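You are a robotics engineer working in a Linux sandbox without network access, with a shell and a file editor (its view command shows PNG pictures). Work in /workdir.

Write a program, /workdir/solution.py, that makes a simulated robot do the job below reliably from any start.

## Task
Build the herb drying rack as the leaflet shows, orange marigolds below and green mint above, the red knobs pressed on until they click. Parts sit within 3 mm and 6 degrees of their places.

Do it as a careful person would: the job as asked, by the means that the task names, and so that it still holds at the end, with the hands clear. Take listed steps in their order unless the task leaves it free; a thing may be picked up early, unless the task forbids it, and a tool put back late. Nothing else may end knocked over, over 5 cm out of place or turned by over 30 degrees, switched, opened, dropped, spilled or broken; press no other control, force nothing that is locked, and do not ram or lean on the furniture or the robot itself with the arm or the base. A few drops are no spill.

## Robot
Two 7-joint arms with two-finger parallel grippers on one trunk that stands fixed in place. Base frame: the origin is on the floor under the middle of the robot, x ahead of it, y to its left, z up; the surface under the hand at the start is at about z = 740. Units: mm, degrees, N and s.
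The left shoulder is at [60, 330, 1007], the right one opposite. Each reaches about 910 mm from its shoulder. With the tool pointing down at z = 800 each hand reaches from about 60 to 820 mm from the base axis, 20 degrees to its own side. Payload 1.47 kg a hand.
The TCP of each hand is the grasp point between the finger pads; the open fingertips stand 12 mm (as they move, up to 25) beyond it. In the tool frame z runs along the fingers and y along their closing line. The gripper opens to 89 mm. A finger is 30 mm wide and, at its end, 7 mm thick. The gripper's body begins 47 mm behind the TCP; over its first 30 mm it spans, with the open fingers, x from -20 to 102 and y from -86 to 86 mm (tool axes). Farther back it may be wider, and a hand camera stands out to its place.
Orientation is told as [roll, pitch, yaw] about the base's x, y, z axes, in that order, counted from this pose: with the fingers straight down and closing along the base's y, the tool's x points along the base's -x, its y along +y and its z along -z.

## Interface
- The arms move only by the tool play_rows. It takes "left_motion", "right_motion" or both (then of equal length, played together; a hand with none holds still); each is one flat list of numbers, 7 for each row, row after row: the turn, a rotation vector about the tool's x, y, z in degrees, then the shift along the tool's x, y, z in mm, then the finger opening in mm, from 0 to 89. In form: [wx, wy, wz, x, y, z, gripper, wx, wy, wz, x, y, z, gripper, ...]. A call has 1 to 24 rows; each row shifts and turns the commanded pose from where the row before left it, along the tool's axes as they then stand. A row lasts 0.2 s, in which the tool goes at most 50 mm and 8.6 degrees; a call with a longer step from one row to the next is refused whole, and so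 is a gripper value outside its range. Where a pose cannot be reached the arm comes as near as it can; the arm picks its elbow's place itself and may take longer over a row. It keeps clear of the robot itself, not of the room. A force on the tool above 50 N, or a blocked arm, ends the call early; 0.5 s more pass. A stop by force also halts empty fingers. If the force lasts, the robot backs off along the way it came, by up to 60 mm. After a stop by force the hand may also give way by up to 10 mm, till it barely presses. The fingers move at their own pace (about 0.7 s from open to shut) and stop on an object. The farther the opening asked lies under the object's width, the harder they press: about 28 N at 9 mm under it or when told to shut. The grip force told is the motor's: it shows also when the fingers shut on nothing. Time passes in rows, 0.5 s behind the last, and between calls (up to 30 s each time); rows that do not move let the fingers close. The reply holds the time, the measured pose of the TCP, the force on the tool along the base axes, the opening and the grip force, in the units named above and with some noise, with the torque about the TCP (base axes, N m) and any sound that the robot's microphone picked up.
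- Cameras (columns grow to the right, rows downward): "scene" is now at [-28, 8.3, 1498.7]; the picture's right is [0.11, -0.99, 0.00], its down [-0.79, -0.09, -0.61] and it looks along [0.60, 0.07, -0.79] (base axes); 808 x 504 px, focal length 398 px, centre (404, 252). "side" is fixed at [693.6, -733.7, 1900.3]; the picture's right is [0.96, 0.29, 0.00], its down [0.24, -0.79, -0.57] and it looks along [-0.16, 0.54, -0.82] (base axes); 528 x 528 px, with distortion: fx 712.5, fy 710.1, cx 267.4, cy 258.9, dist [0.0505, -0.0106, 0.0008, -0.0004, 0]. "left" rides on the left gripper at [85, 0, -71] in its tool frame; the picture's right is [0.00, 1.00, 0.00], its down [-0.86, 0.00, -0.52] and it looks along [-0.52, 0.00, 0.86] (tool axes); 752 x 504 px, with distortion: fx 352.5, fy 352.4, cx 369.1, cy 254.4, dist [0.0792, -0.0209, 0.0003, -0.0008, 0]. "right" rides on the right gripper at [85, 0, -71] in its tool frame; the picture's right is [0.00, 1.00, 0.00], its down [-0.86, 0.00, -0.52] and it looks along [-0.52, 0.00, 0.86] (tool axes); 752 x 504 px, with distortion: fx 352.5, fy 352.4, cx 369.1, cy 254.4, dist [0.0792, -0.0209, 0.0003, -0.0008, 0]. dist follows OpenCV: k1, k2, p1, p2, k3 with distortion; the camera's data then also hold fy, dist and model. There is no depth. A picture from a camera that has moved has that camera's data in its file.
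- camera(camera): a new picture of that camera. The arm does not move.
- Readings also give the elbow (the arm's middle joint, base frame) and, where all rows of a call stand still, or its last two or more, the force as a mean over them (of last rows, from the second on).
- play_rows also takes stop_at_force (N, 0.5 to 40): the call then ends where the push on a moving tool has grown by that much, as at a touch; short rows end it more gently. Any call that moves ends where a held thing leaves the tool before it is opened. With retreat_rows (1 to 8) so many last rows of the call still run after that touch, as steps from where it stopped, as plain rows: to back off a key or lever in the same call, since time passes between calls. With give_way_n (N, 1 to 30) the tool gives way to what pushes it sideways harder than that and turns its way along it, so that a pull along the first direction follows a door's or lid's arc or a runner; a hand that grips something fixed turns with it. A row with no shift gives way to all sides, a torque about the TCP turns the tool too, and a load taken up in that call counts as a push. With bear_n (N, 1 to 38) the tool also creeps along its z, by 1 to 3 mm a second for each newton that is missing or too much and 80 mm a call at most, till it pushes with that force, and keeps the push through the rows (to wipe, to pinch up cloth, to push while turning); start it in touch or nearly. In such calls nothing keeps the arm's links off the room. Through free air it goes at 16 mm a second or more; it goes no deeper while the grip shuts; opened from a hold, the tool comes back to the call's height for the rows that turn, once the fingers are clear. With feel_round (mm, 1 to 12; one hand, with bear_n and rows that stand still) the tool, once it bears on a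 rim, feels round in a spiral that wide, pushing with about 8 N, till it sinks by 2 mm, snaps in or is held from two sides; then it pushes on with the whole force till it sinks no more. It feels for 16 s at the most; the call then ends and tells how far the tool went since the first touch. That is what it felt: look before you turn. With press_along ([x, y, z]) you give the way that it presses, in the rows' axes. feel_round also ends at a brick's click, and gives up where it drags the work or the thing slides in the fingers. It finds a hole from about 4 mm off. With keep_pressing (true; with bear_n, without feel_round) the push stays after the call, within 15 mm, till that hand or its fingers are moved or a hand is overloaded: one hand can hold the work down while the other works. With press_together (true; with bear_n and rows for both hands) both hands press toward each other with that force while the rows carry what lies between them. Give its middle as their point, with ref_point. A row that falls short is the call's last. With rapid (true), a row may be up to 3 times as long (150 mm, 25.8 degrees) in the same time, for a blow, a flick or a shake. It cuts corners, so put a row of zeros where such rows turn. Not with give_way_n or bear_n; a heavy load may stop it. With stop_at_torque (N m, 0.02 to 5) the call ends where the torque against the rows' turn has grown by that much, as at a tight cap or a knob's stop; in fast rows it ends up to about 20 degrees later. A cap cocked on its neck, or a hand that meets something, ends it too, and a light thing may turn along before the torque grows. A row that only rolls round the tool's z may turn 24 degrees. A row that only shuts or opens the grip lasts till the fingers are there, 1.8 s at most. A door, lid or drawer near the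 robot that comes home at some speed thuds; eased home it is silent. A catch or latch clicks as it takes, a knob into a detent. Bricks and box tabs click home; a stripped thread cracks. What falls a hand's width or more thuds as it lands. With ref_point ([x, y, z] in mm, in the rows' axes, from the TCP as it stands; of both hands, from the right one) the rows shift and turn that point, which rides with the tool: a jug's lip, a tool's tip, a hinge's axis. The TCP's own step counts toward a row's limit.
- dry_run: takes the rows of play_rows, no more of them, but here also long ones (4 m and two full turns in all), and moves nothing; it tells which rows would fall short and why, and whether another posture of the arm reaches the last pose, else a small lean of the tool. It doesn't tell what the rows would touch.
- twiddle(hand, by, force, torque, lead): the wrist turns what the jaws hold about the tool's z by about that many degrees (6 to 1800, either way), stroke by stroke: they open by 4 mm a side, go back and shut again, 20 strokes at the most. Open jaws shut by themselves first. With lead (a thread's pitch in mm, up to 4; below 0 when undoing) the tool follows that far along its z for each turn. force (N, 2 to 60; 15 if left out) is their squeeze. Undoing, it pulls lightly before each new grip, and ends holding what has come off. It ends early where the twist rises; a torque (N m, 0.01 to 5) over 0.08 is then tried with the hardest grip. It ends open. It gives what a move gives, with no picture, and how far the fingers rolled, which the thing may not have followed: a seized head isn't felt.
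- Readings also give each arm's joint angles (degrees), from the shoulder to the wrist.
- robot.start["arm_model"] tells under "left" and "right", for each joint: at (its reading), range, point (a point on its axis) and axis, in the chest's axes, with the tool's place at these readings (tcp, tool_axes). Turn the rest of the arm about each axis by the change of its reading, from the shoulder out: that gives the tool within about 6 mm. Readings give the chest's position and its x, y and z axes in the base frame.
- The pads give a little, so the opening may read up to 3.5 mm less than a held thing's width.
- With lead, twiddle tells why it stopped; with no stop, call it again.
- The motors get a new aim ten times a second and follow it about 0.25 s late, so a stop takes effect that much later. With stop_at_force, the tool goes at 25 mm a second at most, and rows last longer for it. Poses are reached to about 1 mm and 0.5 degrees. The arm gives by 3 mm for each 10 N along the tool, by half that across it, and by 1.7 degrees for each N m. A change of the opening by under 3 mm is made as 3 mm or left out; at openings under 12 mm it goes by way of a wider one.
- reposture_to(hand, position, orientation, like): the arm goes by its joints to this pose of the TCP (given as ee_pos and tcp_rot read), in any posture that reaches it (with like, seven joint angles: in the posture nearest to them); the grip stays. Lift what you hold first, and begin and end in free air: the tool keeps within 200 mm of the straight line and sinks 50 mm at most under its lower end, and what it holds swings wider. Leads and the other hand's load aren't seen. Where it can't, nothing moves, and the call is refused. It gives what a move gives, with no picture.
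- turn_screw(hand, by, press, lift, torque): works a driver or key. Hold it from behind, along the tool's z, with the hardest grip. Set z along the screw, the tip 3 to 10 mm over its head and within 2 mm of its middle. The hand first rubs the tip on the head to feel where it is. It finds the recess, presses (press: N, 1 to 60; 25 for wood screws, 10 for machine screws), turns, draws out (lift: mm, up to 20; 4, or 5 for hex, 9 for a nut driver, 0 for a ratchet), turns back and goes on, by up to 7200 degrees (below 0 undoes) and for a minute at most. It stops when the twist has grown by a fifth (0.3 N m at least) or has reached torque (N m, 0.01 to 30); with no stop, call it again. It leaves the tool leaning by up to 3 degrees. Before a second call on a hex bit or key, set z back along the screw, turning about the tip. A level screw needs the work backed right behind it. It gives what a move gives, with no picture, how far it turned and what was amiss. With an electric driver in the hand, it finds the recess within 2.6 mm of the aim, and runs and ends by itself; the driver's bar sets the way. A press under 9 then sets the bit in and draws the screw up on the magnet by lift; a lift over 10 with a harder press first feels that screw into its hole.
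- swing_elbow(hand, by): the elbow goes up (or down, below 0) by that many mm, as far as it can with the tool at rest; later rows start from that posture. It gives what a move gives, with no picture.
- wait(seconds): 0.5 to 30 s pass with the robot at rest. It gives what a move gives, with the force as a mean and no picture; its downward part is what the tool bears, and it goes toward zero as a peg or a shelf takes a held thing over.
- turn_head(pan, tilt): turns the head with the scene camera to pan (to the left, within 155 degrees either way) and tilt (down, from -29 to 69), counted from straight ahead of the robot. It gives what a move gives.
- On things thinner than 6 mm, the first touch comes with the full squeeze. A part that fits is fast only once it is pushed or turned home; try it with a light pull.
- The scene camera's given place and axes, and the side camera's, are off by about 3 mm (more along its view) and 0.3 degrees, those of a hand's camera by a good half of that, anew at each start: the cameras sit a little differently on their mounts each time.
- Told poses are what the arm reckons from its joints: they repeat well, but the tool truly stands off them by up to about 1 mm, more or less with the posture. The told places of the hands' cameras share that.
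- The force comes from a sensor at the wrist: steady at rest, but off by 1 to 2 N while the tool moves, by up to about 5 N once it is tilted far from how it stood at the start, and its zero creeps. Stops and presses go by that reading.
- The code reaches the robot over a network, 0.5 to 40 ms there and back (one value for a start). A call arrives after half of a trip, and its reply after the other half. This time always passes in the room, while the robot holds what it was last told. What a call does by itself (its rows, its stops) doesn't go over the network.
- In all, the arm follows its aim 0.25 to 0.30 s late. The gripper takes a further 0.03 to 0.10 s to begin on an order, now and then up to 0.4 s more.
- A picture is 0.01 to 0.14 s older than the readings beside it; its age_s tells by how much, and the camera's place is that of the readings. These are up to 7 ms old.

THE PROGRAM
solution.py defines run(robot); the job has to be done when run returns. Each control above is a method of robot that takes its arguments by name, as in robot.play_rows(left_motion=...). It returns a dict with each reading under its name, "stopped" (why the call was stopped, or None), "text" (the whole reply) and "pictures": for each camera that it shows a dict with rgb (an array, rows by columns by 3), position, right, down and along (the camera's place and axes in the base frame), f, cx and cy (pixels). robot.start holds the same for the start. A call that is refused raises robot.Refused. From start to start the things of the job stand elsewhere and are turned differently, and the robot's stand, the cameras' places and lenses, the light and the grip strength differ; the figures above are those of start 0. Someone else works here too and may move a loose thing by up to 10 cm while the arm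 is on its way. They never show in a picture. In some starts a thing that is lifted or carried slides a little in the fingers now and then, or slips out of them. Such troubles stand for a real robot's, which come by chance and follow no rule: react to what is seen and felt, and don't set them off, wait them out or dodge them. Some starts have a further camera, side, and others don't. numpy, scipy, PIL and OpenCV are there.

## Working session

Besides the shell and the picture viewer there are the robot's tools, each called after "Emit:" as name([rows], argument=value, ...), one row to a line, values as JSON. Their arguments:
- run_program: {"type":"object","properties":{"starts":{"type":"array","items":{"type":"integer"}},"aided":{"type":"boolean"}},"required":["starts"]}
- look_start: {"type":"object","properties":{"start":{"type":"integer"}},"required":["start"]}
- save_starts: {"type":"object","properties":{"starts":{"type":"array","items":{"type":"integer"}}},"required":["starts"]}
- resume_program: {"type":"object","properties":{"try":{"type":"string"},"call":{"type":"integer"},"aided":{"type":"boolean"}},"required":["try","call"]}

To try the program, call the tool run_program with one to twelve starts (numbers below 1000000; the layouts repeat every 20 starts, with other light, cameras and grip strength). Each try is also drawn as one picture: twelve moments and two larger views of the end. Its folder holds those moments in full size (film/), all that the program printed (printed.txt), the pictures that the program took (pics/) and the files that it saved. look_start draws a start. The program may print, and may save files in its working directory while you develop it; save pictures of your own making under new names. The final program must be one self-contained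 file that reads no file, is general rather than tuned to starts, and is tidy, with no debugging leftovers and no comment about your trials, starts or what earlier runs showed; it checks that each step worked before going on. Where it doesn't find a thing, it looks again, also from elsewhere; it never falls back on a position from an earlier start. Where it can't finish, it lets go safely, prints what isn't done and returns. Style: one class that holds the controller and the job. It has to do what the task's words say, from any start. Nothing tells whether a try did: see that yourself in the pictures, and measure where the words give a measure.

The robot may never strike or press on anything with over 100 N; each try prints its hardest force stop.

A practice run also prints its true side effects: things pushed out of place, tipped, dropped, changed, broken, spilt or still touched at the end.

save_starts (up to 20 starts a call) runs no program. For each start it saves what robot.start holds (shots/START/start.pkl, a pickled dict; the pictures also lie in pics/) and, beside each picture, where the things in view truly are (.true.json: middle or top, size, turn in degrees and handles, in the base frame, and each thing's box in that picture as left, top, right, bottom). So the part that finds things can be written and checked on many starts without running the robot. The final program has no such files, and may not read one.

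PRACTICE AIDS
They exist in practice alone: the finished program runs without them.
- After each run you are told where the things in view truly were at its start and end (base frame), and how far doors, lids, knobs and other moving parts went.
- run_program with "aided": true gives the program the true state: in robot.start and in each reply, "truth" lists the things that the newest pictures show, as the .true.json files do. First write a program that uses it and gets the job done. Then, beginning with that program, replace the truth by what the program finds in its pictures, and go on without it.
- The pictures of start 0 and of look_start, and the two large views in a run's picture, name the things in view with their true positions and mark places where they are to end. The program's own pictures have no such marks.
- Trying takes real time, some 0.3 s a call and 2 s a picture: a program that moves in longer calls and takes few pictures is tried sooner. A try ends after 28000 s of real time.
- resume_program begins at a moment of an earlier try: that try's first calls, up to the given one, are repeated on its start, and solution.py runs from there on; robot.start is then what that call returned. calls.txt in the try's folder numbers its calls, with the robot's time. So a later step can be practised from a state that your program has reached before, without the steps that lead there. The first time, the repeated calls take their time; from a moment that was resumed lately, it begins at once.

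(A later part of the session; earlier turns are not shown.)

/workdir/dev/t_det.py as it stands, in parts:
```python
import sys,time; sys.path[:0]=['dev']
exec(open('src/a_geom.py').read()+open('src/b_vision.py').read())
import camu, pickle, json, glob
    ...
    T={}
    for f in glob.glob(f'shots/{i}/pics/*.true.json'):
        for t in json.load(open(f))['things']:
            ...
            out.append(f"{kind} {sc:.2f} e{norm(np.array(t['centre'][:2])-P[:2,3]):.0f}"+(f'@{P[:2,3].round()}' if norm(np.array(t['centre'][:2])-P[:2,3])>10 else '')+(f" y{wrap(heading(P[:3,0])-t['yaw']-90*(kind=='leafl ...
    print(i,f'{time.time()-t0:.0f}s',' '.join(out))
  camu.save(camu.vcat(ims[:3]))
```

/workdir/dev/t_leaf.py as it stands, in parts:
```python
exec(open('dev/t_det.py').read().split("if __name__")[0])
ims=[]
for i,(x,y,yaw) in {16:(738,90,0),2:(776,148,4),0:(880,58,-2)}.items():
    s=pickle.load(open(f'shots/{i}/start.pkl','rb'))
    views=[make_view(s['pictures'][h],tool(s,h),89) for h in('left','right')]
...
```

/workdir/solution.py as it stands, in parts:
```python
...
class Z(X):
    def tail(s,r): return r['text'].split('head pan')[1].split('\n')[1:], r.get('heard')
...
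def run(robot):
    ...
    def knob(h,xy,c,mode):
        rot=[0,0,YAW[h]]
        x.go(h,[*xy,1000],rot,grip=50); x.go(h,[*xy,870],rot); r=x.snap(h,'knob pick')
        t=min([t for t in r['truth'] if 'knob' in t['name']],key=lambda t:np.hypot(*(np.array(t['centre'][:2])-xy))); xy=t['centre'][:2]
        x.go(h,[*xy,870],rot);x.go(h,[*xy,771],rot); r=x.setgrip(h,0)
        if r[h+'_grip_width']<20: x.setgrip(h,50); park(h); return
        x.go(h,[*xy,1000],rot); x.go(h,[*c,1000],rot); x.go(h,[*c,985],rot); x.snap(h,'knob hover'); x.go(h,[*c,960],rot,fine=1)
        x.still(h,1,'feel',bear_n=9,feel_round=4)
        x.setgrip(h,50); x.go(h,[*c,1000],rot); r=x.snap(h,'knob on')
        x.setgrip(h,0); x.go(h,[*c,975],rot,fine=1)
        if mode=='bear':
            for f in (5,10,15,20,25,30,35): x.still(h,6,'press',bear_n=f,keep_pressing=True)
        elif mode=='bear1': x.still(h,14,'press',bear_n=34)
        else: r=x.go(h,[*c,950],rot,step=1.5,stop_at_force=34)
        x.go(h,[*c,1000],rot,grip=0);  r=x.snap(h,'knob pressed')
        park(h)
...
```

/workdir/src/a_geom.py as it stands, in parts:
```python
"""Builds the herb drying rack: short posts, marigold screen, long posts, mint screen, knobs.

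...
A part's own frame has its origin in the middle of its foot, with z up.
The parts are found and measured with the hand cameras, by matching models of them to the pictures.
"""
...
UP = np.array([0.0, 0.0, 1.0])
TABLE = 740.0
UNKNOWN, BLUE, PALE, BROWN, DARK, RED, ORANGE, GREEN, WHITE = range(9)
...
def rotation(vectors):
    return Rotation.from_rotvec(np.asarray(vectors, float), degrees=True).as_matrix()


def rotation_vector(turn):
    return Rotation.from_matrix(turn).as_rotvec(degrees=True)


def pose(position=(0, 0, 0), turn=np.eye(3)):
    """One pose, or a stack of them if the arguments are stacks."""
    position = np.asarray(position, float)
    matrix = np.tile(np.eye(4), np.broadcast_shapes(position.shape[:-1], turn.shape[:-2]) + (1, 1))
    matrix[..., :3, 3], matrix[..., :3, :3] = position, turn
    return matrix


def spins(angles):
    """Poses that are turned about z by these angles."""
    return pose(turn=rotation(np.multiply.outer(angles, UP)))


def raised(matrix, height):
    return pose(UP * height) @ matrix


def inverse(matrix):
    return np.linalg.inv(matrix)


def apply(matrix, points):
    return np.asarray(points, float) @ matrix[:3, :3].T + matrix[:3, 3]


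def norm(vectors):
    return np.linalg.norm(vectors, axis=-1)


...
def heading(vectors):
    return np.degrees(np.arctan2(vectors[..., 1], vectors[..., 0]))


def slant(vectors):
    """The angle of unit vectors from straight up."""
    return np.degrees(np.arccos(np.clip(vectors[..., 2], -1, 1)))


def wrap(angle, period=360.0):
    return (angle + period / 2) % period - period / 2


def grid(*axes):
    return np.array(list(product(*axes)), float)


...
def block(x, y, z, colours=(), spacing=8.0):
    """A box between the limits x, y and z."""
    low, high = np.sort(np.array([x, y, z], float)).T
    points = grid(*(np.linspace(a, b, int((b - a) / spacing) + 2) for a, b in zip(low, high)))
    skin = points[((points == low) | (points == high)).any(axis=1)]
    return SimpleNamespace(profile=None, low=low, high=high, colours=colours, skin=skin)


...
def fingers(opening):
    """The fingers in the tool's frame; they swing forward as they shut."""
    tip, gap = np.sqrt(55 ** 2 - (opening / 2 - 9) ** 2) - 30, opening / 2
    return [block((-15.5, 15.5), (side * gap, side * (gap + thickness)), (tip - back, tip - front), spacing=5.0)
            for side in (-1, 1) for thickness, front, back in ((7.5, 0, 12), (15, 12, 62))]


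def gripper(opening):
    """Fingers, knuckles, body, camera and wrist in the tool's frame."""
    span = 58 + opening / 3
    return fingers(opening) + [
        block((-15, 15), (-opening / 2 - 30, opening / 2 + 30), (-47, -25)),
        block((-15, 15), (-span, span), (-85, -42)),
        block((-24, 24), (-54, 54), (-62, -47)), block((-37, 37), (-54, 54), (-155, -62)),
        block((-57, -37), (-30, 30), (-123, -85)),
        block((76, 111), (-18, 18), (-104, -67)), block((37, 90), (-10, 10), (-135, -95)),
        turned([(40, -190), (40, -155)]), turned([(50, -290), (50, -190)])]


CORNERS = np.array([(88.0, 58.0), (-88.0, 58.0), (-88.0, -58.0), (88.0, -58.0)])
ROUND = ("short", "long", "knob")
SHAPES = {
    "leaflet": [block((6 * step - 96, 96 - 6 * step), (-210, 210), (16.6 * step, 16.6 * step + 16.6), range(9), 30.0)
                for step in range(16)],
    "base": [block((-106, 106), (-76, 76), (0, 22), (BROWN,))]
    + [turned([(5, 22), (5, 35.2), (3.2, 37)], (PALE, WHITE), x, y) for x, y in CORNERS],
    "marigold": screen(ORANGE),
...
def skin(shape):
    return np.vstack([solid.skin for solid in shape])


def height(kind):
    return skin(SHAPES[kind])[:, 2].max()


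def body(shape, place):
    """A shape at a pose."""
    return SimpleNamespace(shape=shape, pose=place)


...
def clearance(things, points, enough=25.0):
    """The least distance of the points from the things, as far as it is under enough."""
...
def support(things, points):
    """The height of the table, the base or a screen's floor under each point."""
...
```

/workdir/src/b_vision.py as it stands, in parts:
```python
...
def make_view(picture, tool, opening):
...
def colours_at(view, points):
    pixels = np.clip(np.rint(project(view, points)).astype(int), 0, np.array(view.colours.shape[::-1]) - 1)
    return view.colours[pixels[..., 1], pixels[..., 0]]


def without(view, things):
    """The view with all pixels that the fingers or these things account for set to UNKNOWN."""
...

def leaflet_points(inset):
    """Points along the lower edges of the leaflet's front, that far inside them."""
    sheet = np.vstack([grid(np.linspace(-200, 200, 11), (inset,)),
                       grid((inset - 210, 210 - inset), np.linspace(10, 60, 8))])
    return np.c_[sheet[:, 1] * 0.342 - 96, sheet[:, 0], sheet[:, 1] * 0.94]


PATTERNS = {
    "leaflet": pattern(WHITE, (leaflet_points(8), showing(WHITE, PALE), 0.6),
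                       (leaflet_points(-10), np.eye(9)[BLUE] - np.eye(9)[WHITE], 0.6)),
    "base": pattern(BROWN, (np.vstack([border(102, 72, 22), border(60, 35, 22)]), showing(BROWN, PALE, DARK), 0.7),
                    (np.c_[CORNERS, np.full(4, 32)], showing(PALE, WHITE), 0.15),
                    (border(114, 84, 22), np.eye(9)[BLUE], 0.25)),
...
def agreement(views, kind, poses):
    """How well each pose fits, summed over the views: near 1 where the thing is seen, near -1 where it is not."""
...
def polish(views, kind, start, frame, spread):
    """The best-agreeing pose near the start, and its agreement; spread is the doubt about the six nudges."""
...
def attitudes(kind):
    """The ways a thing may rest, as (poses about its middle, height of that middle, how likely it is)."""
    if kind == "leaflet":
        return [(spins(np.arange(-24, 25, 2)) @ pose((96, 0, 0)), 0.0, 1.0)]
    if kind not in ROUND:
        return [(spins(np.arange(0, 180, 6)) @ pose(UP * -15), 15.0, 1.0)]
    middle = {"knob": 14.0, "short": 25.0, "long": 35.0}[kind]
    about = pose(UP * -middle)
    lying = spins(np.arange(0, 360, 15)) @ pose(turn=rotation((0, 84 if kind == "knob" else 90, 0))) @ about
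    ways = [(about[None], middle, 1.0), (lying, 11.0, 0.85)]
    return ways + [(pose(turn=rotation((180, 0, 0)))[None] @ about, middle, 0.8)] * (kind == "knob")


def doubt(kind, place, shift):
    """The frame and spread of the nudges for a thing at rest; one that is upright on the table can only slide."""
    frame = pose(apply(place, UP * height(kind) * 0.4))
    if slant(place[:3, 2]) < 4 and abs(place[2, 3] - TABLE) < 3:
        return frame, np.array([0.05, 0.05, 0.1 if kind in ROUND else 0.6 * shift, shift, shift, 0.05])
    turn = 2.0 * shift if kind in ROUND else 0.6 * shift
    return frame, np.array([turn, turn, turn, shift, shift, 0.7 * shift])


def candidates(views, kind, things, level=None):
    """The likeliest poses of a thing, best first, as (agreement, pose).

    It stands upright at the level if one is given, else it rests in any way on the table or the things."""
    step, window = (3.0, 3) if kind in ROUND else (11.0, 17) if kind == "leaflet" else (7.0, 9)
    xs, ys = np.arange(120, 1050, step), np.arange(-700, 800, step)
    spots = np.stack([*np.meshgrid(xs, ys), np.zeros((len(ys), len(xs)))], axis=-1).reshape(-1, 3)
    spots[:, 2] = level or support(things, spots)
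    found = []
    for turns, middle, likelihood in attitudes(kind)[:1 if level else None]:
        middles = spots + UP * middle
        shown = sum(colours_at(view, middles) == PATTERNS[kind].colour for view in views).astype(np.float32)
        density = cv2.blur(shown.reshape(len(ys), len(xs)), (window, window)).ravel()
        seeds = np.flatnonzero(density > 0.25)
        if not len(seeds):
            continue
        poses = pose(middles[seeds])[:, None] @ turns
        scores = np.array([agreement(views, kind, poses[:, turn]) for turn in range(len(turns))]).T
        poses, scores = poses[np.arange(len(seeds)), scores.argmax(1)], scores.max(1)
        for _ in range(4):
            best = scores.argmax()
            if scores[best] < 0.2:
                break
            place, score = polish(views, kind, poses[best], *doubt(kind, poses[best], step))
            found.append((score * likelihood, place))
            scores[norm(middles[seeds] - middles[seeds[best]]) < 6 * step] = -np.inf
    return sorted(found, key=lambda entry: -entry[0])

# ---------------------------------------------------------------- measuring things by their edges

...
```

```bash
cd /workdir && python3 - <<'E'
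s=open('src/a_geom.py').read()
s=s.replace("block((6 * step - 96, 96 - 6 * step), (-210, 210)","block((6 * step, 192 - 6 * step), (-210, 210)")
open('src/a_geom.py','w').write(s)
s=open('src/b_vision.py').read()
s=s.replace("sheet[:, 1] * 0.342 - 96,","sheet[:, 1] * 0.342,")
s=s.replace('''def leaflet_points(inset):
    """Points along the lower edges of the leaflet's front, that far inside them."""
    sheet = np.vstack([grid(np.linspace(-200, 200, 11), (inset,)),
                       grid((inset - 210, 210 - inset), np.linspace(10, 60, 8))])
''','''def leaflet_points(*insets):
    """Points along the lower edges of the leaflet's front, that far inside them."""
    sheet = np.vstack([grid(np.linspace(-190, 190, 7), insets),
                       *(grid((inset - 210, 210 - inset), (20, 35, 50, 65)) for inset in insets)])
''').replace("leaflet_points(8)","leaflet_points(5, 16)").replace("leaflet_points(-10)","leaflet_points(-6, -20)")
s=s.replace('''    if kind == "leaflet":
        return [(spins(np.arange(-24, 25, 2)) @ pose((96, 0, 0)), 0.0, 1.0)]
    if kind not in ROUND:
        return [(spins(np.arange(0, 180, 6)) @ pose(UP * -15), 15.0, 1.0)]
''','''    if kind not in ROUND:
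        angles = np.arange(-24, 25, 3) if kind == "leaflet" else np.arange(0, 180, 6)
        return [(spins(angles) @ pose(UP * -15), 15.0, 1.0)]
''')
s=s.replace('''np.array([0.05, 0.05, 0.1 if kind in ROUND else 0.6 * shift, shift, shift, 0.05])
    turn = 2.0 * shift if kind in ROUND else 0.6 * shift
''','''np.array([0.05, 0.05, turn, shift, shift, 0.05])
''').replace('''    frame = pose(apply(place, UP * height(kind) * 0.4))
''','''    frame = pose(apply(place, UP * height(kind) * 0.4 * (kind in ROUND)))
    turn = shift * (2.0 if kind in ROUND else 0.25 if kind == "leaflet" else 0.5)
''')
s=s.replace('''    spots[:, 2] = level or support(things, spots)
''','''    spots[:, 2] = TABLE

    def showing_at(points, colour):
        return sum(colours_at(view, points) == colour for view in views).reshape(len(ys), -1).astype(np.float32)

    blue = cv2.findNonZero(cv2.erode(showing_at(spots, BLUE), np.ones((7, 7))))
    if blue is None:
        return []
    table = cv2.fillConvexPoly(np.zeros((len(ys), len(xs)), np.uint8), cv2.convexHull(blue), 1)
    table = table if kind in ROUND else cv2.dilate(table, np.ones((25, 25)))
    spots[:, 2] = level or support(things, spots)
''').replace('''        shown = sum(colours_at(view, middles) == PATTERNS[kind].colour for view in views).astype(np.float32)
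        density = cv2.blur(shown.reshape(len(ys), len(xs)), (window, window)).ravel()
        seeds = np.flatnonzero(density > 0.25)
''','''        seeds = np.flatnonzero(cv2.blur(showing_at(middles, PATTERNS[kind].colour), (window, window)) * table > 0.2)
''')
open('src/b_vision.py','w').write(s)
s=open('dev/t_det.py').read()
s=s.replace("            tt=[","            if kind=='leaflet': P=P@pose((96,0,0))\n            tt=[")
s=s.replace("' '.join(out))","' '.join(o for o in out if not ('e' in o.split()[-1][:1] and len(o.split()[-1])==2) and not (o[0]=='(' and float(o[1:-1])>.6)))")
open('dev/t_det.py','w').write(s)
E
python3 dev/t_det.py $(seq 0 19)
```

```text
0 7s leaflet 1.48 [875.  61.] -3 base 1.67 e3 y-0 marigold 1.63 e4 y0 mint 1.18 e3 y-0
1 6s leaflet 1.30 e5 y-0 base 1.89 e2 y-0 marigold 1.38 e4 y-0 mint 0.97 e3 y-1 knob MISSING(0.00) short MISSING(0.39) long MISSING(0.46)
2 6s leaflet 1.83 e3 y-0 base 1.90 e5 y0 marigold 0.96 e3 y-0 mint 0.84 e3 y0 short MISSING(0.00)
3 5s leaflet 0.97 e38@[795.  64.] y-2 (0.60) base 1.66 e4 y0 marigold 1.04 e4 y-0 mint 1.02 e2 y0 knob MISSING(0.27) short MISSING(0.00) long MISSING(0.54)
4 7s leaflet 1.74 [876. 128.] 1 base 1.93 e1 y0 marigold 0.86 e2 y0 mint 1.54 e1 y0
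5 6s leaflet 1.69 e5 y1 base 1.87 e1 y0 marigold 1.04 e1 y0 mint 1.05 e2 y0 knob MISSING(0.00) short MISSING(0.39) long MISSING(0.43)
6 9s leaflet 1.30 [920.  51.] 3 base 1.70 e4 y0 marigold 1.09 e7 y0 mint 1.71 e3 y-1
7 8s leaflet 1.36 [824. 114.] -0 base 1.98 e3 y-1 marigold 1.08 e2 y0 mint 1.41 e1 y0 knob MISSING(0.00)
8 9s leaflet 2.04 e6 y-0 base 1.97 e4 y-0 marigold 1.42 e2 y0 mint 0.84 e4 y0 (0.39) long MISSING(0.54)
9 8s leaflet 2.02 e2 y0 base 1.88 e3 y1 marigold 1.02 e4 y-0 mint 1.69 e2 y-0 knob MISSING(0.00) short MISSING(0.36) long MISSING(0.43)
10 7s leaflet 1.42 e2 y2 base 1.68 e2 y-0 marigold 0.81 e4 y0 mint 1.46 e5 y1 knob MISSING(0.00) short MISSING(0.00) long MISSING(0.00)
11 9s leaflet 1.96 e2 y0 base 2.04 e2 y-0 marigold 1.02 e4 y-0 mint 1.61 e3 y-0 (0.60) knob MISSING(0.00) short MISSING(0.54) long MISSING(0.39)
12 8s leaflet 2.27 [783. -42.] 2 base 2.15 e2 y0 marigold 0.90 e2 y0 mint 1.60 e1 y1 knob MISSING(0.00) short MISSING(0.00)
13 10s leaflet 1.83 [794. 105.] -4 base 2.18 e3 y-1 marigold 1.70 e4 y-0 mint 1.23 e2 y0
14 9s leaflet 1.57 e5 y-0 base 1.93 e1 y-0 marigold 0.86 e2 y-0 mint 1.92 e1 y-0 knob MISSING(0.00) short MISSING(0.00)
15 8s leaflet 1.47 [819. 169.] 2 base 1.69 e1 y-0 marigold 1.32 e1 y0 mint 0.98 e1 y-0 knob MISSING(0.00) long MISSING(0.25)
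16 6s leaflet 1.72 e5 y0 base 1.71 e3 y-0 marigold 0.99 e5 y-0 mint 1.27 e4 y0 knob MISSING(0.00) short MISSING(0.00) long MISSING(0.29)
17 5s leaflet 1.80 e3 y1 base 1.44 e2 y-0 marigold 1.09 e2 y-0 mint 1.59 e0 y0 knob MISSING(0.00) short MISSING(0.25) long MISSING(0.21)
18 7s leaflet 1.92 [859.  12.] 2 base 1.75 e2 y-1 marigold 0.98 e3 y-1 mint 1.00 e3 y-0 knob MISSING(0.00) long MISSING(0.29)
19 7s leaflet 1.74 e4 y0 base 1.89 e3 y0 marigold 1.22 e4 y-0 mint 1.46 e4 y-0 short MISSING(0.00)
```

```bash
cd /workdir && python3 - <<'E'
s=open('src/a_geom.py').read()
s=s.replace("block((76, 111), (-18, 18), (-104, -67)), block((37, 90), (-10, 10), (-135, -95)),","block((76, 100), (-18, 18), (-82, -67)), block((76, 111), (-18, 18), (-104, -82)),\n        block((37, 90), (-10, 10), (-135, -95)),")
s=s.replace('''def body(shape, place):''','''def equivalents(kind, place):
    """The poses in which a part looks just the same; a round part that leans or lies gets a level y axis."""
    if kind not in ROUND:
        return place @ spins(np.array([0, 180]))
    if abs(place[2, 2]) > 0.985:
        return place @ spins(np.arange(0, 360, 15))
    return place @ spins(heading(place[2, :3]) + np.array([0, 180]))


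def turned_like(kind, place, model):
    """Of the equivalent poses, the one that is turned most like the model."""
    return max(equivalents(kind, place), key=lambda other: np.trace(other[:3, :3].T @ model[:3, :3]))


def body(shape, place):''')
open('src/a_geom.py','w').write(s)
s=open('src/b_vision.py').read()
a=s.index('def doubt('); b=s.index('def candidates(')
s=s[:a]+'''def doubt(kind, place, shift, free=False):
    """The frame and the spread of the nudges for a thing at rest; one that rests flat can only slide and swivel."""
    frame = pose(apply(place, UP * height(kind) * 0.4 * (kind in ROUND)))
    turn, lean = shift * (2.0 if kind in ROUND else 0.25 if kind == "leaflet" else 0.5), slant(place[:3, 2])
    if free or abs(wrap(lean, 90)) > 4.5:
        return frame, np.array([turn, turn, turn, shift, shift, 0.7 * shift])
    return frame, np.array([0.05, 0.05, 0.05 if kind in ROUND and abs(lean - 90) > 45 else turn, shift, shift, 0.05])


'''+s[b:]
s=s.replace("84 if kind","86 if kind")
s=s.replace('''            found.append((score * likelihood, place))
''','''            found.append((score * likelihood, place))
            if not level:
                place, score = polish(views, kind, place, *doubt(kind, place, 9, free=True))
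                found.append((score * 0.72, place))
''')
open('src/b_vision.py','w').write(s)
E
cat > src/c_plan.py <<'E'
# ---------------------------------------------------------------- arms and grasps

SHOULDERS = {"left": np.array([60.0, 330.0, 1007.0]), "right": np.array([60.0, -330.0, 1007.0])}
DOWN = np.diag([-1.0, 1.0, -1.0])
OVER_POSTS = TABLE + 120
PLAY = 26.0


def upright_tool(position, yaw):
    return pose(position) @ spins(yaw) @ pose(turn=DOWN)


def wrist(hand, tools):
    """From the shoulder to the point of the tool's axis that lies level with the wrist."""
    return tools[..., :3, 3] - 247 * tools[..., :3, 2] - SHOULDERS[hand]


def twist(hand, tools):
    """The tool's turn against the arm; the last joint's stops lie at 0 and 360."""
    return (heading(tools[..., :3, 1]) - 90 - heading(wrist(hand, tools))) % 360


def strain(hand, tools):
    """How awkward tool poses are for an arm; infinite where it cannot reach them."""
    reach, axis = wrist(hand, tools), tools[..., :3, 2]
    stretch = np.hypot((reach * axis).sum(-1), norm(np.cross(reach, axis)) - 76)
    wrung, lean = np.abs(twist(hand, tools) - 180), slant(-axis)
    cost = np.maximum(stretch - 590, 0) / 30 + np.maximum(260 - stretch, 0) / 40 + np.maximum(wrung - 125, 0) / 25
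    return np.where((stretch > 641) | (stretch < 170) | (wrung > 160) | (lean > 62), np.inf, cost + lean / 18)


def crowding(things, tool, opening):
    """How tight it is for the gripper to come down to a pose; infinite where it would touch something."""
    points = apply(tool, skin(gripper(opening)))
    if points[:, 2].min() < TABLE + 0.5:
        return np.inf
    near = [thing for thing in things if norm(thing.pose[:2, 3] - tool[:2, 3]) < 450]
    gap = clearance(near, np.vstack([points + UP * lift for lift in (0, 30, 70, 130)]), 18.0)
    return np.inf if gap < 1 else (18 - gap) / 12 + max(7 - gap, 0)


def handles(kind):
    """The ways to hold a part, as (tool pose in the part's frame, width between the fingers, extra cost)."""
    if kind in ROUND:
        level, width = {"short": (39, 21), "long": (58, 21), "knob": (19.5, 24)}[kind]
        spots = [((0, 0, level), 0, width, 0)]
    else:
        spots = [((0, 0, 21), 90, 14, 0), ((88, 0, 12), 90, 10, 6), ((88, 0, 12), -90, 10, 6)]
        spots += [((x, 58, 12), yaw, 10, 6) for x in (-35, 35) for yaw in (0, 180)]
    tilts = range(-180, 180, 15) if kind in ROUND else range(-30, 31, 15)
    return [(upright_tool(point, yaw) @ pose(turn=rotation((0, tilt, 0))) @ pose(UP * -13), width, cost)
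            for point, yaw, width, cost in spots for tilt in tilts]


def off_floor(tools, floor):
    """The tool poses, each raised as far as its shut fingers need to stay over the floor."""
    lowest = (tools[:, None, 2] * np.c_[grid((-15.5, 15.5), (-20, 20), (25,)), np.ones(4)]).sum(-1).min(1)
    return pose(np.outer(np.maximum(floor + 2 - lowest, 0), UP)) @ tools


def choices(hand, tools, costs, things, opening, count=2):
    """The few best of some tool poses, as (cost, index)."""
    found = []
    for index in np.argsort(costs):
        if costs[index] >= (found[count - 1][0] if len(found) >= count else np.inf):
            break
        found = sorted(found + [(costs[index] + crowding(things, tools[index], opening), index)])
    return [entry for entry in found[:count] if np.isfinite(entry[0])]


def transfers(part, goals, things, twists, seating):
    """The best ways to bring a part to one of the goals, which are (pose, cost); twists are the arms' present ones."""
    starts = equivalents(part.kind, part.pose)
    ends = [(end, cost) for goal, cost in goals for end in equivalents(part.kind, goal)]
    ends, end_costs = map(np.array, zip(*ends))
    floor = support(things, part.pose[None, :3, 3])[0] if part.kind in ROUND else part.pose[2, 3] + 4
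    options, plans = [], []
    for hand, (handle, width, cost) in product(SHOULDERS, handles(part.kind)):
        picks = off_floor(starts @ handle, floor)
        costs = cost + strain(hand, picks) + np.abs(twist(hand, picks) - twists[hand]) / 400
        if np.isfinite(costs.min()) and not (seating and (cost or slant(-handle[:3, 2]) > 31)):
            options.append((costs.min(), hand, picks, costs, width))
    for least, hand, picks, costs, width in sorted(options, key=lambda option: option[0]):
        if len(plans) >= 8 and least > plans[7].cost:
            break
        for cost, index in choices(hand, picks, costs, things, width + PLAY):
            held = inverse(picks[index]) @ starts[index]
            puts = ends @ inverse(held)
            hovers = raised(puts, 45 if part.kind in ROUND else 70)
            put_costs = (end_costs + np.maximum(strain(hand, puts), strain(hand, hovers))
                         + np.abs(twist(hand, puts) - twist(hand, picks[index])) / 400)
            plans += [SimpleNamespace(cost=cost + more, hand=hand, width=width, start=starts[index], pick=picks[index],
                                      end=ends[other], put=puts[other])
                      for more, other in choices(hand, puts, put_costs, things, width + PLAY)]
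        plans.sort(key=lambda plan: plan.cost)
    return plans[:8]


def line(start, end, step, swivel=0.0):
    """Poses along the straight way to the end; of the turn, swivel degrees go about the upright."""
    rest = rotation_vector(start[:3, :3].T @ rotation(UP * -swivel) @ end[:3, :3])
    count = int(max(norm(end[:3, 3] - start[:3, 3]) / step, (abs(swivel) + norm(rest)) / 8)) + 1
    shares = np.arange(1, count + 1)[:, None] / count
    turns = rotation(shares * UP * swivel) @ start[:3, :3] @ rotation(shares * rest)
    return pose(start[:3, 3] + shares * (end[:3, 3] - start[:3, 3]), turns)


def rows(start, poses, opening):
    """The flat list of rows that leads through the poses."""
    steps = inverse(np.concatenate([start[None], poses[:-1]])) @ poses
    return np.c_[rotation_vector(steps[:, :3, :3]), steps[:, :3, 3], np.full(len(steps), opening)].ravel().tolist()


def swivel_between(hand, start, start_twist, end):
    """The turn about the upright that leads from start to end without passing the last joint's stops."""
    return twist(hand, end) - start_twist + heading(wrist(hand, end)) - heading(wrist(hand, start))


def flight(start, end, swivel, points, things):
    """The lowest two poses over start and end between which the points, fixed to the tool, pass over everything."""
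    for level in np.arange(OVER_POSTS, OVER_POSTS + 260, 15):
        first, last = (raised(tool, max(level - apply(tool, points)[:, 2].min(), 0)) for tool in (start, end))
        swept = np.vstack([apply(tool, points) for tool in line(first, last, 20, swivel)])
        if swept[:, 2].min() > OVER_POSTS - 8 and clearance(things, swept, 16.0) >= 16:
            break
    return first, last

E
cat > src/d_job.py <<'E'
# ---------------------------------------------------------------- the job

# For each step, in the leaflet's order: the height of the part's foot over the table, and how deep the pins go in.
STEPS = {"short": (22.0, 15.0), "marigold": (72.0, 31.0), "long": (88.0, 15.0), "mint": (158.0, 28.0),
         "knob": (174.0, 12.0)}
NAMES = {"short": "short post", "long": "long post", "marigold": "marigold screen", "mint": "mint screen",
         "knob": "knob", "base": "base", "leaflet": "leaflet"}
LOOKOUTS = [(330, 420), (330, -270), (330, 80), (600, 430), (600, -280), (560, 80), (420, 600), (420, -480)]
RESTS = {"left": upright_tool((330, 520, 1040), 100), "right": upright_tool((330, -520, 1040), -100)}


class RackBuilder:
    """Drives the two arms and builds the rack. A step that goes wrong raises RuntimeError and is tried anew."""

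    def __init__(self, robot):
        self.robot, self.readings, self.snapped = robot, robot.start, False
        self.aims = {hand: self.tool(hand) for hand in SHOULDERS}
        self.openings = dict.fromkeys(SHOULDERS, 89.0)
        self.views = [make_view(robot.start["pictures"][hand], self.tool(hand), 89.0) for hand in SHOULDERS]
        self.things = [SimpleNamespace(kind=kind, shape=shape, pose=None, last=None, seat=None, fast=False)
                       for kind, shape in SHAPES.items() for _ in range(4 if kind in ROUND else 1)]
        self.base = next(thing for thing in self.things if thing.kind == "base")
        self.seats = [SimpleNamespace(kind=kind, offset=pose((x, y, level)), depth=depth)
                      for kind, (level, depth) in STEPS.items() for x, y in (CORNERS if kind in ROUND else [(0, 0)])]
        self.load, self.area, self.busy = None, None, "left"

    # ------------------------------------------------------------ moving

    def tool(self, hand):
        turn = Rotation.from_euler("xyz", self.readings[f"{hand}_tcp_rot"], degrees=True).as_matrix()
        return pose(self.readings[f"{hand}_ee_pos"], turn @ DOWN)

    def present_twist(self, hand):
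        """The arm's twist, counted on past 0 or 360 if the last joint stands that way."""
        joint = self.readings[f"{hand}_joint angles"][6] * (1 if hand == "left" else -1) + 180
        return joint + wrap(twist(hand, self.aims[hand]) - joint)

    def play(self, hand, poses, **options):
        """Leads a hand through the poses; tells whether it got to the last one without a stop."""
        for first in range(0, len(poses), 24):
            batch = poses[first:first + 24]
            motion = {f"{hand}_motion": rows(self.aims[hand], batch, self.openings[hand])}
            self.readings = self.robot.play_rows(**motion, **options)
            self.snapped |= any(sound in str(self.readings.get("heard")) for sound in ("snap", "click"))
            stopped, tool = self.readings["stopped"], self.tool(hand)
            off = inverse(batch[-1]) @ tool
            turn, shift = rotation_vector(off[:3, :3]), off[:3, 3]
            steady = not stopped and "bear_n" not in options and norm(shift) < 2 and norm(turn) < 1
            self.aims[hand] = batch[-1] @ pose(0.3 * shift, rotation(0.3 * turn)) if steady else tool
            if self.load and self.load.hand == hand:
                self.load.part.pose = tool @ self.load.grip
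                if "left the tool" in str(stopped) or self.readings[f"{hand}_grip_width"] < 4:
                    part, self.load = self.load.part, None
                    self.lose(part)
                    raise RuntimeError(f"a {NAMES[part.kind]} slipped out of the fingers")
            if stopped:
                return False
        return True

    def move(self, hand, target, swivel=0.0, gently=False):
        """Moves a hand in a straight line; gently, it stops at a touch."""
        options = {"stop_at_force": 8} if gently else {}
        for _ in range(3):
            if not self.play(hand, line(self.aims[hand], target, 28 if self.load else 42, swivel), **options):
                raise RuntimeError(f"the {hand} hand was stopped: {self.readings['stopped']}")
            if norm(self.tool(hand)[:3, 3] - target[:3, 3]) < 2.5:
                return
            swivel = 0.0
        raise RuntimeError(f"the {hand} hand does not get to where it should")

    def stay(self, hand, count=1, **options):
        self.play(hand, np.tile(self.aims[hand], (count, 1, 1)), **options)

    def set_fingers(self, hand, opening):
        self.openings[hand] = float(opening)
        self.stay(hand)
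        return self.readings[f"{hand}_grip_width"]

    def bear(self, hand, force, count, **options):
        """Pushes straight down with that force."""
        self.stay(hand, count, bear_n=force, press_along=(-self.tool(hand)[2, :3]).tolist(), **options)

    def way(self, hand, start, start_twist, end, load):
        """Up from the start and across to over the end, as (pose over the start, pose over the end, swivel)."""
        points = skin(gripper(50.0))
        if load:
            points = np.vstack([points, apply(load.grip, skin(load.part.shape))])
        swivel = swivel_between(hand, start, start_twist, end)
        return *flight(start, end, swivel, points, self.known(load and load.part)), swivel

    def travel(self, hand, end):
        """Takes a hand over everything to the end pose, or to as near over it as is safe at speed."""
        if hand != self.busy:
            self.travel(self.busy, RESTS[self.busy])
            self.busy = hand
        first, last, swivel = self.way(hand, self.aims[hand], self.present_twist(hand), end, self.load)
        if first[2, 3] > self.aims[hand][2, 3] + 1:
            self.move(hand, first)
        self.move(hand, last, swivel)

    def reaches(self, hand, stops, load=None):
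        """Can the arm travel to these poses in turn? It carries the load on from the first."""
        if hand != self.busy:
            self.travel(self.busy, RESTS[self.busy])
            self.busy = hand
        path, here, wrung = [], self.aims[hand], self.present_twist(hand)
        for stop in stops:
            first, last, swivel = self.way(hand, here, wrung, stop, load if path else None)
            across = line(first, last, 20, swivel)
            path += [first, *across[np.linspace(0, len(across) - 1, 7).astype(int)[1:]], stop]
            here, wrung = stop, twist(hand, stop)
        try:
            reply = self.robot.dry_run(**{f"{hand}_motion": rows(self.aims[hand], np.array(path), self.openings[hand])})
        except self.robot.Refused:
            return False
        return "fall short" not in reply["text"]

    # ------------------------------------------------------------ knowing where things are

    def known(self, *left_out):
        return [thing for thing in self.things
                if thing.pose is not None and not any(thing is other for other in left_out)]

    def rack(self):
        return [thing for thing in self.things if thing is self.base or thing.seat]

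    def deck(self):
        """The rack's highest flat piece, by which it is recognised."""
        return max((thing for thing in self.rack() if thing.kind not in ROUND),
                   key=lambda thing: thing.seat.offset[2, 3] if thing.seat else 0)

    def put_rack(self, base):
        self.base.pose = pose((*base[:2, 3], TABLE)) @ spins(heading(base[:3, 0]))
        for thing in self.things:
            if thing.seat:
                thing.pose = self.base.pose @ thing.seat.offset

    def lose(self, thing):
        """Notes that a thing is no longer where it was; earlier views are then out of date."""
        for piece in self.rack() if thing is self.base else [thing]:
            piece.last, piece.pose = piece.pose, None
        self.views = []

    def look(self, hand):
        """Takes a picture, and notes which things are gone from where they were."""
        picture = self.robot.camera(camera=hand)["pictures"][hand]
        view = make_view(picture, self.tool(hand), self.readings[f"{hand}_grip_width"])
        for thing in self.known(self.load and self.load.part):
            if thing.kind != "leaflet" and thing.pose is not None and (thing is self.deck() or not thing.seat):
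                score = agreement([view], thing.kind, thing.pose[None])[0]
                if score < -0.3 and agreement([without(view, self.known(thing))], thing.kind, thing.pose[None]) < -0.3:
                    if thing is self.deck() or not self.measure(thing, view):
                        self.lose(self.base if thing is self.deck() else thing)
        self.views.append(view)
        return view

    def measure(self, thing, view):
        """Corrects the pose of a loose thing; tells whether the view shows it."""
        others = self.known(thing)
        place, score = polish([without(view, others)], thing.kind, thing.pose, *doubt(thing.kind, thing.pose, 4))
        motion, share = fit_edges(view, [body(thing.shape, place)], others, *doubt(thing.kind, place, 2))
        if score < 0.35 or share < 0.45:
            return False
        thing.pose = turned_like(thing.kind, motion @ place, thing.pose)
        return True

    def missing(self):
        return [thing for thing in self.things if thing.pose is None and not thing.seat]

    def search(self):
        """Seeks the missing things in the latest views."""
        for thing in self.missing():
            sought = self.deck() if thing is self.base else thing
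            offset = sought.seat.offset if sought.seat else np.eye(4)
            others = self.known()
            views = [without(view, others) for view in self.views[-6:]]
            upright = thing.last is None or thing is self.base
            for score, place in candidates(views, sought.kind, others, TABLE + offset[2, 3] if upright else None):
                if score < (0.55 if slant(place[:3, 2]) < 4 else 0.95):
                    continue
                if thing.kind != "leaflet":
                    view = max(views, key=lambda view: agreement([view], sought.kind, place[None])[0])
                    motion, share = fit_edges(view, [body(sought.shape, place)], others, *doubt(sought.kind, place, 3))
                    place = motion @ place
                    if share < 0.55 or clearance(others, apply(place, skin(sought.shape))) < -6:
                        continue
                thing.pose = place
                if thing is self.base:
                    base = place @ inverse(offset)
                    self.put_rack(base if thing.last is None else turned_like("base", base, thing.last))
                break

    def look_at(self, spot):
        """Takes a picture of a spot on the table, from a side from which it has not lately been seen."""
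        options = []
        for hand, distance, level in product(SHOULDERS, (40, 140, 240), (1000, 1060)):
            tools = upright_tool((*spot, level), np.arange(0, 360, 20)) @ pose((distance, 0, 0))
            costs = strain(hand, tools) + distance / 200 + (hand != self.busy) / 2 + (1060 - level) / 200
            costs += np.abs(twist(hand, tools) - self.present_twist(hand)) / 400
            for view in self.views:
                costs += np.maximum(220 - norm((tools @ (85, 0, -71, 1))[:, :3] - view.eye), 0) / 40
            options += [(cost, hand, tool) for cost, tool in zip(costs, tools) if np.isfinite(cost)]
        for _, hand, tool in sorted(options, key=lambda option: option[0])[:6]:
            if self.reaches(hand, [tool]):
                self.openings[hand] = 89.0
                self.travel(hand, tool)
                self.look(hand)
                return

    def find(self, wanted):
        """Looks for the missing things, first where they last were and then all over, until the wanted are found."""
        self.search()
        lately = [thing.last[:2, 3] for thing in wanted if thing.pose is None and thing.last is not None]
        for spot in lately * 3 + LOOKOUTS * 2:
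            if all(thing.pose is not None for thing in wanted):
                return
            self.look_at(spot)
            self.search()

    def sight_rack(self, view, seat):
        """The seat's pose as this view shows it, or None. The camera's own error cancels against the held part's."""
        if self.base.pose is None:
            return None
        pieces, deck = self.rack(), self.deck()
        others, frame = self.known(*pieces), self.base.pose @ seat.offset
        spread = np.array([0.3, 0.3, 1.0, 3.0, 3.0, 2.0])
        motion = np.eye(4)
        for focus, reaches in ((None, (10, 6, 3)), (frame[:3, 3] if seat.kind in ROUND else None, (3, 2))):
            step, share = fit_edges(view, [body(piece.shape, motion @ piece.pose) for piece in pieces], others,
                                    motion @ frame, spread, reaches, focus)
            motion, spread = step @ motion, spread * 0.4
        if share < 0.5:
            return None
        self.put_rack(motion @ deck.pose)
        return motion @ frame

    def sight_load(self, view):
        """Corrects how the part sits in the fingers; tells whether the view shows it there."""
        part, tool = self.load.part, self.tool(self.load.hand)
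        frame = tool @ pose(UP * 13)
        turn = 6.0 if part.kind in ROUND else 4.0
        place, _ = polish([without(view, [])], part.kind, part.pose, frame, np.array([0.2, turn, 0.2, 3, 1.5, 3]))
        fits = [(fit_edges(view, [body(part.shape, start)], [], frame, np.array([0.4, turn / 2, 0.4, 2, 2, 2])), start)
                for start in (part.pose, place)]
        (motion, share), start = max(fits, key=lambda fit: fit[0][1])
        if share < 0.45:
            return False
        part.pose = motion @ start
        self.load.grip = inverse(tool) @ part.pose
        return True

    # ------------------------------------------------------------ handling parts

    def plan(self, part, goals, seating):
        twists = {hand: self.present_twist(hand) for hand in SHOULDERS}
        for plan in transfers(part, goals, self.known(part), twists, seating):
            load = SimpleNamespace(part=part, grip=inverse(plan.pick) @ plan.start)
            if self.reaches(plan.hand, [plan.pick, plan.put], load):
                return plan
        return None

    def free_places(self, part, goal):
        """Free places on the table from which the part can be taken on to the goal: upright ones first, then lying."""
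        spots = grid(np.arange(250, 700, 30), np.arange(-450, 600, 30), (TABLE,))
        spots = spots[(self.area.find_simplex(spots[:, :2]) >= 0) & (norm(spots - part.pose[:3, 3]) > 50)]
        tools = equivalents(part.kind, raised(goal, 45))[:, None] @ np.array([way[0] for way in handles(part.kind)])
        costs = np.min([np.abs(norm((spots - SHOULDERS[hand])[:, :2]) - 440) / 100 + min(strain(hand, tools).min(), 9)
                        for hand in SHOULDERS], axis=0) + norm(spots - part.pose[:3, 3]) / 400
        room = 75.0 if part.kind in ROUND else 135.0
        things = self.known(part)
        costs += [(room - clearance(things, spot + np.outer((10, 60), UP), room)) / 15 for spot in spots]
        best = np.argsort(costs)[:6]
        for turns, middle, _ in attitudes(part.kind)[:2]:
            if part.kind not in ROUND:
                turns = turns[::5]
            places = [(pose(spots[index] + UP * middle) @ turn, costs[index]) for index in best for turn in turns]
            yield [(place, cost) for place, cost in places if clearance(things, apply(place, skin(part.shape))) > 12]

    def pick(self, part, plan):
        """Comes down on the part in stages, looking at each, and grips it."""
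        hand, opening = plan.hand, plan.width + PLAY
        handle, part.pose = inverse(plan.start) @ plan.pick, plan.start
        self.openings[hand] = opening
        self.travel(hand, plan.pick)
        tips = apply(plan.pick, skin(fingers(opening)))[:, 2].min()
        over = apply(part.pose, skin(part.shape))[:, 2].max() + 15 - tips
        for lift in (over, 0, 0) if self.aims[hand][2, 3] - plan.pick[2, 3] > over + 25 else (0, 0):
            view = self.look(hand)
            if part.pose is None or not self.measure(part, view):
                if part.pose is not None:
                    self.lose(part)
                raise RuntimeError(f"a {NAMES[part.kind]} is not where it was")
            for thing in self.known(*self.rack(), part):
                if thing.kind != "leaflet" and norm(thing.pose[:2, 3] - part.pose[:2, 3]) < 130:
                    self.measure(thing, view)
            tool = part.pose @ handle
            if self.missing() and self.views == [view]:
                self.search()
            if not np.isfinite(crowding(self.known(part), tool, opening)):
                raise RuntimeError(f"there is no room to take a {NAMES[part.kind]} this way")
            above = raised(tool, max(self.aims[hand][2, 3] - tool[2, 3], 0))
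            if norm(above[:3, 3] - self.aims[hand][:3, 3]) > 4:
                self.move(hand, above, gently=True)
            if norm(raised(tool, lift)[:3, 3] - self.aims[hand][:3, 3]) > 1.5:
                self.move(hand, raised(tool, lift), gently=True)
        width = self.set_fingers(hand, 0)
        if abs(width - plan.width + 0.5) > 4.5:
            self.lose(part)
            raise RuntimeError(f"the fingers missed a {NAMES[part.kind]}")
        self.load = SimpleNamespace(hand=hand, part=part, width=width, origin=part.pose,
                                    grip=inverse(self.tool(hand)) @ part.pose)

    def release(self):
        """Opens the fingers and lifts them off the part."""
        load, self.load = self.load, None
        self.set_fingers(load.hand, load.width + PLAY - 6)
        tips = apply(self.aims[load.hand], skin(fingers(load.width)))[:, 2].min()
        top = apply(load.part.pose, skin(load.part.shape))[:, 2].max()
        self.move(load.hand, raised(self.aims[load.hand], top + 22 - tips))

    def set_down(self, place):
        """Stands or lays the held part on a free place."""
        hand, part = self.load.hand, self.load.part
        self.travel(hand, raised(place, 30) @ inverse(self.load.grip))
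        view = self.look(hand)
        self.sight_load(view)
        self.search()
        if clearance(self.known(part), apply(raised(place, 8), skin(part.shape))) < 2:
            raise RuntimeError(f"the place for a {NAMES[part.kind]} is no longer free")
        tool = place @ inverse(self.load.grip)
        self.move(hand, raised(tool, 12), gently=True)
        self.play(hand, line(self.aims[hand], raised(tool, -8), 1.5), stop_at_force=4)
        self.release()
        part.pose = place
        if not self.measure(part, self.look(hand)) and part.pose is not None:
            self.lose(part)

    def insert(self, seat, end):
        """Slides the held part onto its pins, lets go of it once it is seen to be on them, and checks it."""
        hand, part = self.load.hand, self.load.part
        spin = inverse(self.base.pose @ seat.offset) @ end
        hover, goal, pushes = seat.depth + (30 if part.kind in ROUND else 45), end, 0
        for _ in range(8):
            self.travel(hand, raised(goal, hover) @ inverse(self.load.grip))
            if self.aims[hand][2, 3] > (raised(goal, hover) @ inverse(self.load.grip))[2, 3] + 10:
                self.move(hand, raised(goal, hover) @ inverse(self.load.grip))
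            view = self.look(hand)
            seen = self.sight_rack(view, seat) if self.sight_load(view) else None
            if seen is None:
                raise RuntimeError(f"the {NAMES[part.kind]} and its place are not both in sight")
            goal = seen @ spin
            tool = goal @ inverse(self.load.grip)
            if norm(tool[:2, 3] - self.aims[hand][:2, 3]) > 8:
                continue
            self.move(hand, raised(tool, seat.depth + 5), gently=True)
            if self.push_on(seat, tool, feel=pushes > 0):
                break
            self.move(hand, raised(tool, hover))
            pushes += 1
        else:
            raise RuntimeError(f"a {NAMES[part.kind]} does not go on")
        self.release()
        self.confirm(hand, part, seat)

    def push_on(self, seat, tool, feel):
        """Pushes the held part down to the tool pose; tells whether it is well onto its pins."""
        hand, part = self.load.hand, self.load.part
        self.bear(hand, 7, int(seat.depth / 3) + 7)
        if feel and self.tool(hand)[2, 3] - tool[2, 3] > seat.depth - 3:
            self.bear(hand, 8, 1, feel_round=5)
        if 3.5 < self.tool(hand)[2, 3] - tool[2, 3] < seat.depth - 1.5:
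            self.bear(hand, 10, int(seat.depth / 3) + 7, give_way_n=2)
        seated = tool @ self.load.grip
        self.sight_load(self.look(hand))
        off = inverse(seated) @ part.pose
        return off[2, 3] < min(seat.depth - 5, 12) and norm(off[:2, 3]) < 6 and slant(off[:3, 2]) < 6

    def confirm(self, hand, part, seat):
        """Checks that a released part is on its seat, presses it down if it is not quite, and clicks a knob."""
        for _ in range(3):
            view = self.look(hand)
            seen = self.sight_rack(view, seat)
            if part.pose is None or seen is None:
                break
            start = turned_like(part.kind, seen, part.pose)
            fits = [(fit_edges(view, [body(part.shape, place)], self.known(part), place,
                               np.array([1.5, 1.5, 0.5, 1, 1, 3])), place) for place in (start, raised(start, 6))]
            (motion, share), place = max(fits, key=lambda fit: fit[0][1])
            part.pose = motion @ place
            off = inverse(start) @ part.pose
            if share < 0.45 or norm(off[:2, 3]) > 5 or slant(off[:3, 2]) > 8:
                break
            if off[2, 3] < (5 if part.kind == "knob" else 3):
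                part.seat = seat
                self.put_rack(self.base.pose)
                part.fast = part.kind != "knob" or self.press(hand, part, (22, 30, 37))
                return
            self.press(hand, part, (12,))
        if part.pose is not None:
            self.lose(part)
        raise RuntimeError(f"a {NAMES[part.kind]} is not on its seat")

    def press(self, hand, part, forces):
        """Presses on the part's top with the shut fingertips, harder and harder until it snaps; tells if it did."""
        above, opening = self.aims[hand], self.openings[hand]
        touch = pose(apply(part.pose, UP * height(part.kind)), above[:3, :3]) @ pose(UP * -24.5)
        self.set_fingers(hand, 0)
        self.move(hand, raised(touch, 8), gently=True)
        self.snapped = False
        for force in forces:
            self.bear(hand, force, 10, keep_pressing=True)
            if self.snapped:
                break
        self.move(hand, raised(touch, 30))
        self.openings[hand] = opening
        self.move(hand, above)
        return self.snapped

    # ------------------------------------------------------------ the steps

    def open_seats(self):
        return [seat for seat in self.seats if not any(thing.seat is seat for thing in self.things)]

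    def pairings(self, parts, seats):
        """All pairs of part and seat, those first that belong to the easiest way of filling the seats."""
        grips = np.array([way[0] for way in handles(parts[0].kind) if not way[2]])

        def effort(kind, place):
            return np.array([min(strain(hand, equivalents(kind, place)[:, None] @ grips).min(), 9)
                             for hand in SHOULDERS])

        goals = [self.base.pose @ seat.offset for seat in seats]
        costs = np.array([[(effort(part.kind, part.pose) + effort(part.kind, raised(goal, 45))
                            + [0.3 * (hand != self.busy) for hand in SHOULDERS]).min()
                           + norm(part.pose[:3, 3] - goal[:3, 3]) / 1000 for goal in goals] for part in parts])
        costs[linear_sum_assignment(costs)] -= 100
        return [(parts[index // len(seats)], seats[index % len(seats)]) for index in np.argsort(costs, axis=None)]

    def advance(self, kind):
        """Puts one part of this kind on the rack, or else moves one to where it can be taken better."""
        loose = [thing for thing in self.things if thing.kind == kind and not thing.seat]
        self.find([self.base, *loose])
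        parts = [part for part in loose if part.pose is not None]
        if self.base.pose is None or not parts:
            raise LookupError(f"the {NAMES[kind if self.base.pose is not None else 'base']} is nowhere to be seen")
        pairs = self.pairings(parts, [seat for seat in self.open_seats() if seat.kind == kind])
        for part, seat in pairs[:len(parts)]:
            plan = self.plan(part, [(self.base.pose @ seat.offset, 0)], seating=True)
            if plan:
                self.pick(part, plan)
                self.insert(seat, plan.end)
                return
        for part, seat in pairs[:len(parts)]:
            for places in filter(None, self.free_places(part, self.base.pose @ seat.offset)):
                plan = self.plan(part, places, seating=False)
                if plan:
                    self.pick(part, plan)
                    self.set_down(plan.end)
                    return
        raise LookupError(f"no arm can bring a {NAMES[kind]} to its place")

    def let_go(self):
        """Puts back what is held, and lifts the open hand clear."""
        hand = self.busy
        if self.load:
            self.set_down(self.load.origin)
        if self.openings[hand] < 30:
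            self.set_fingers(hand, 45)
        self.travel(hand, self.aims[hand])

    def build(self):
        self.find(self.things)
        self.area = Delaunay([thing.pose[:2, 3] for thing in self.known() if thing.kind != "leaflet"])
        for _ in range(45):
            if not self.open_seats():
                return
            try:
                self.advance(self.open_seats()[0].kind)
            except RuntimeError as trouble:
                print(f"Trying again: {trouble}.")
                self.let_go()

    def run(self):
        try:
            self.build()
        except (LookupError, RuntimeError, self.robot.Refused) as trouble:
            print(f"Giving up: {trouble}.")
        self.let_go()
        self.travel(self.busy, RESTS[self.busy])
        undone = [f"a {NAMES[seat.kind]} is not on" for seat in self.open_seats()]
        undone += ["a knob has not clicked" for thing in self.things if thing.seat and not thing.fast]
        print("Not done: " + "; ".join(undone) + "." if undone else "The rack is built.")


def run(robot):
    RackBuilder(robot).run()
E
cat > dev/tail.py <<'E'


# ================================================================ development hooks
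import time as _time, pickle as _pickle
np.set_printoptions(precision=1, suppress=True, linewidth=200)
_KIND={'drying rack base':'base','marigold screen':'marigold','mint screen':'mint','short post':'short','long post':'long','post knob':'knob','leaflet':'leaflet'}
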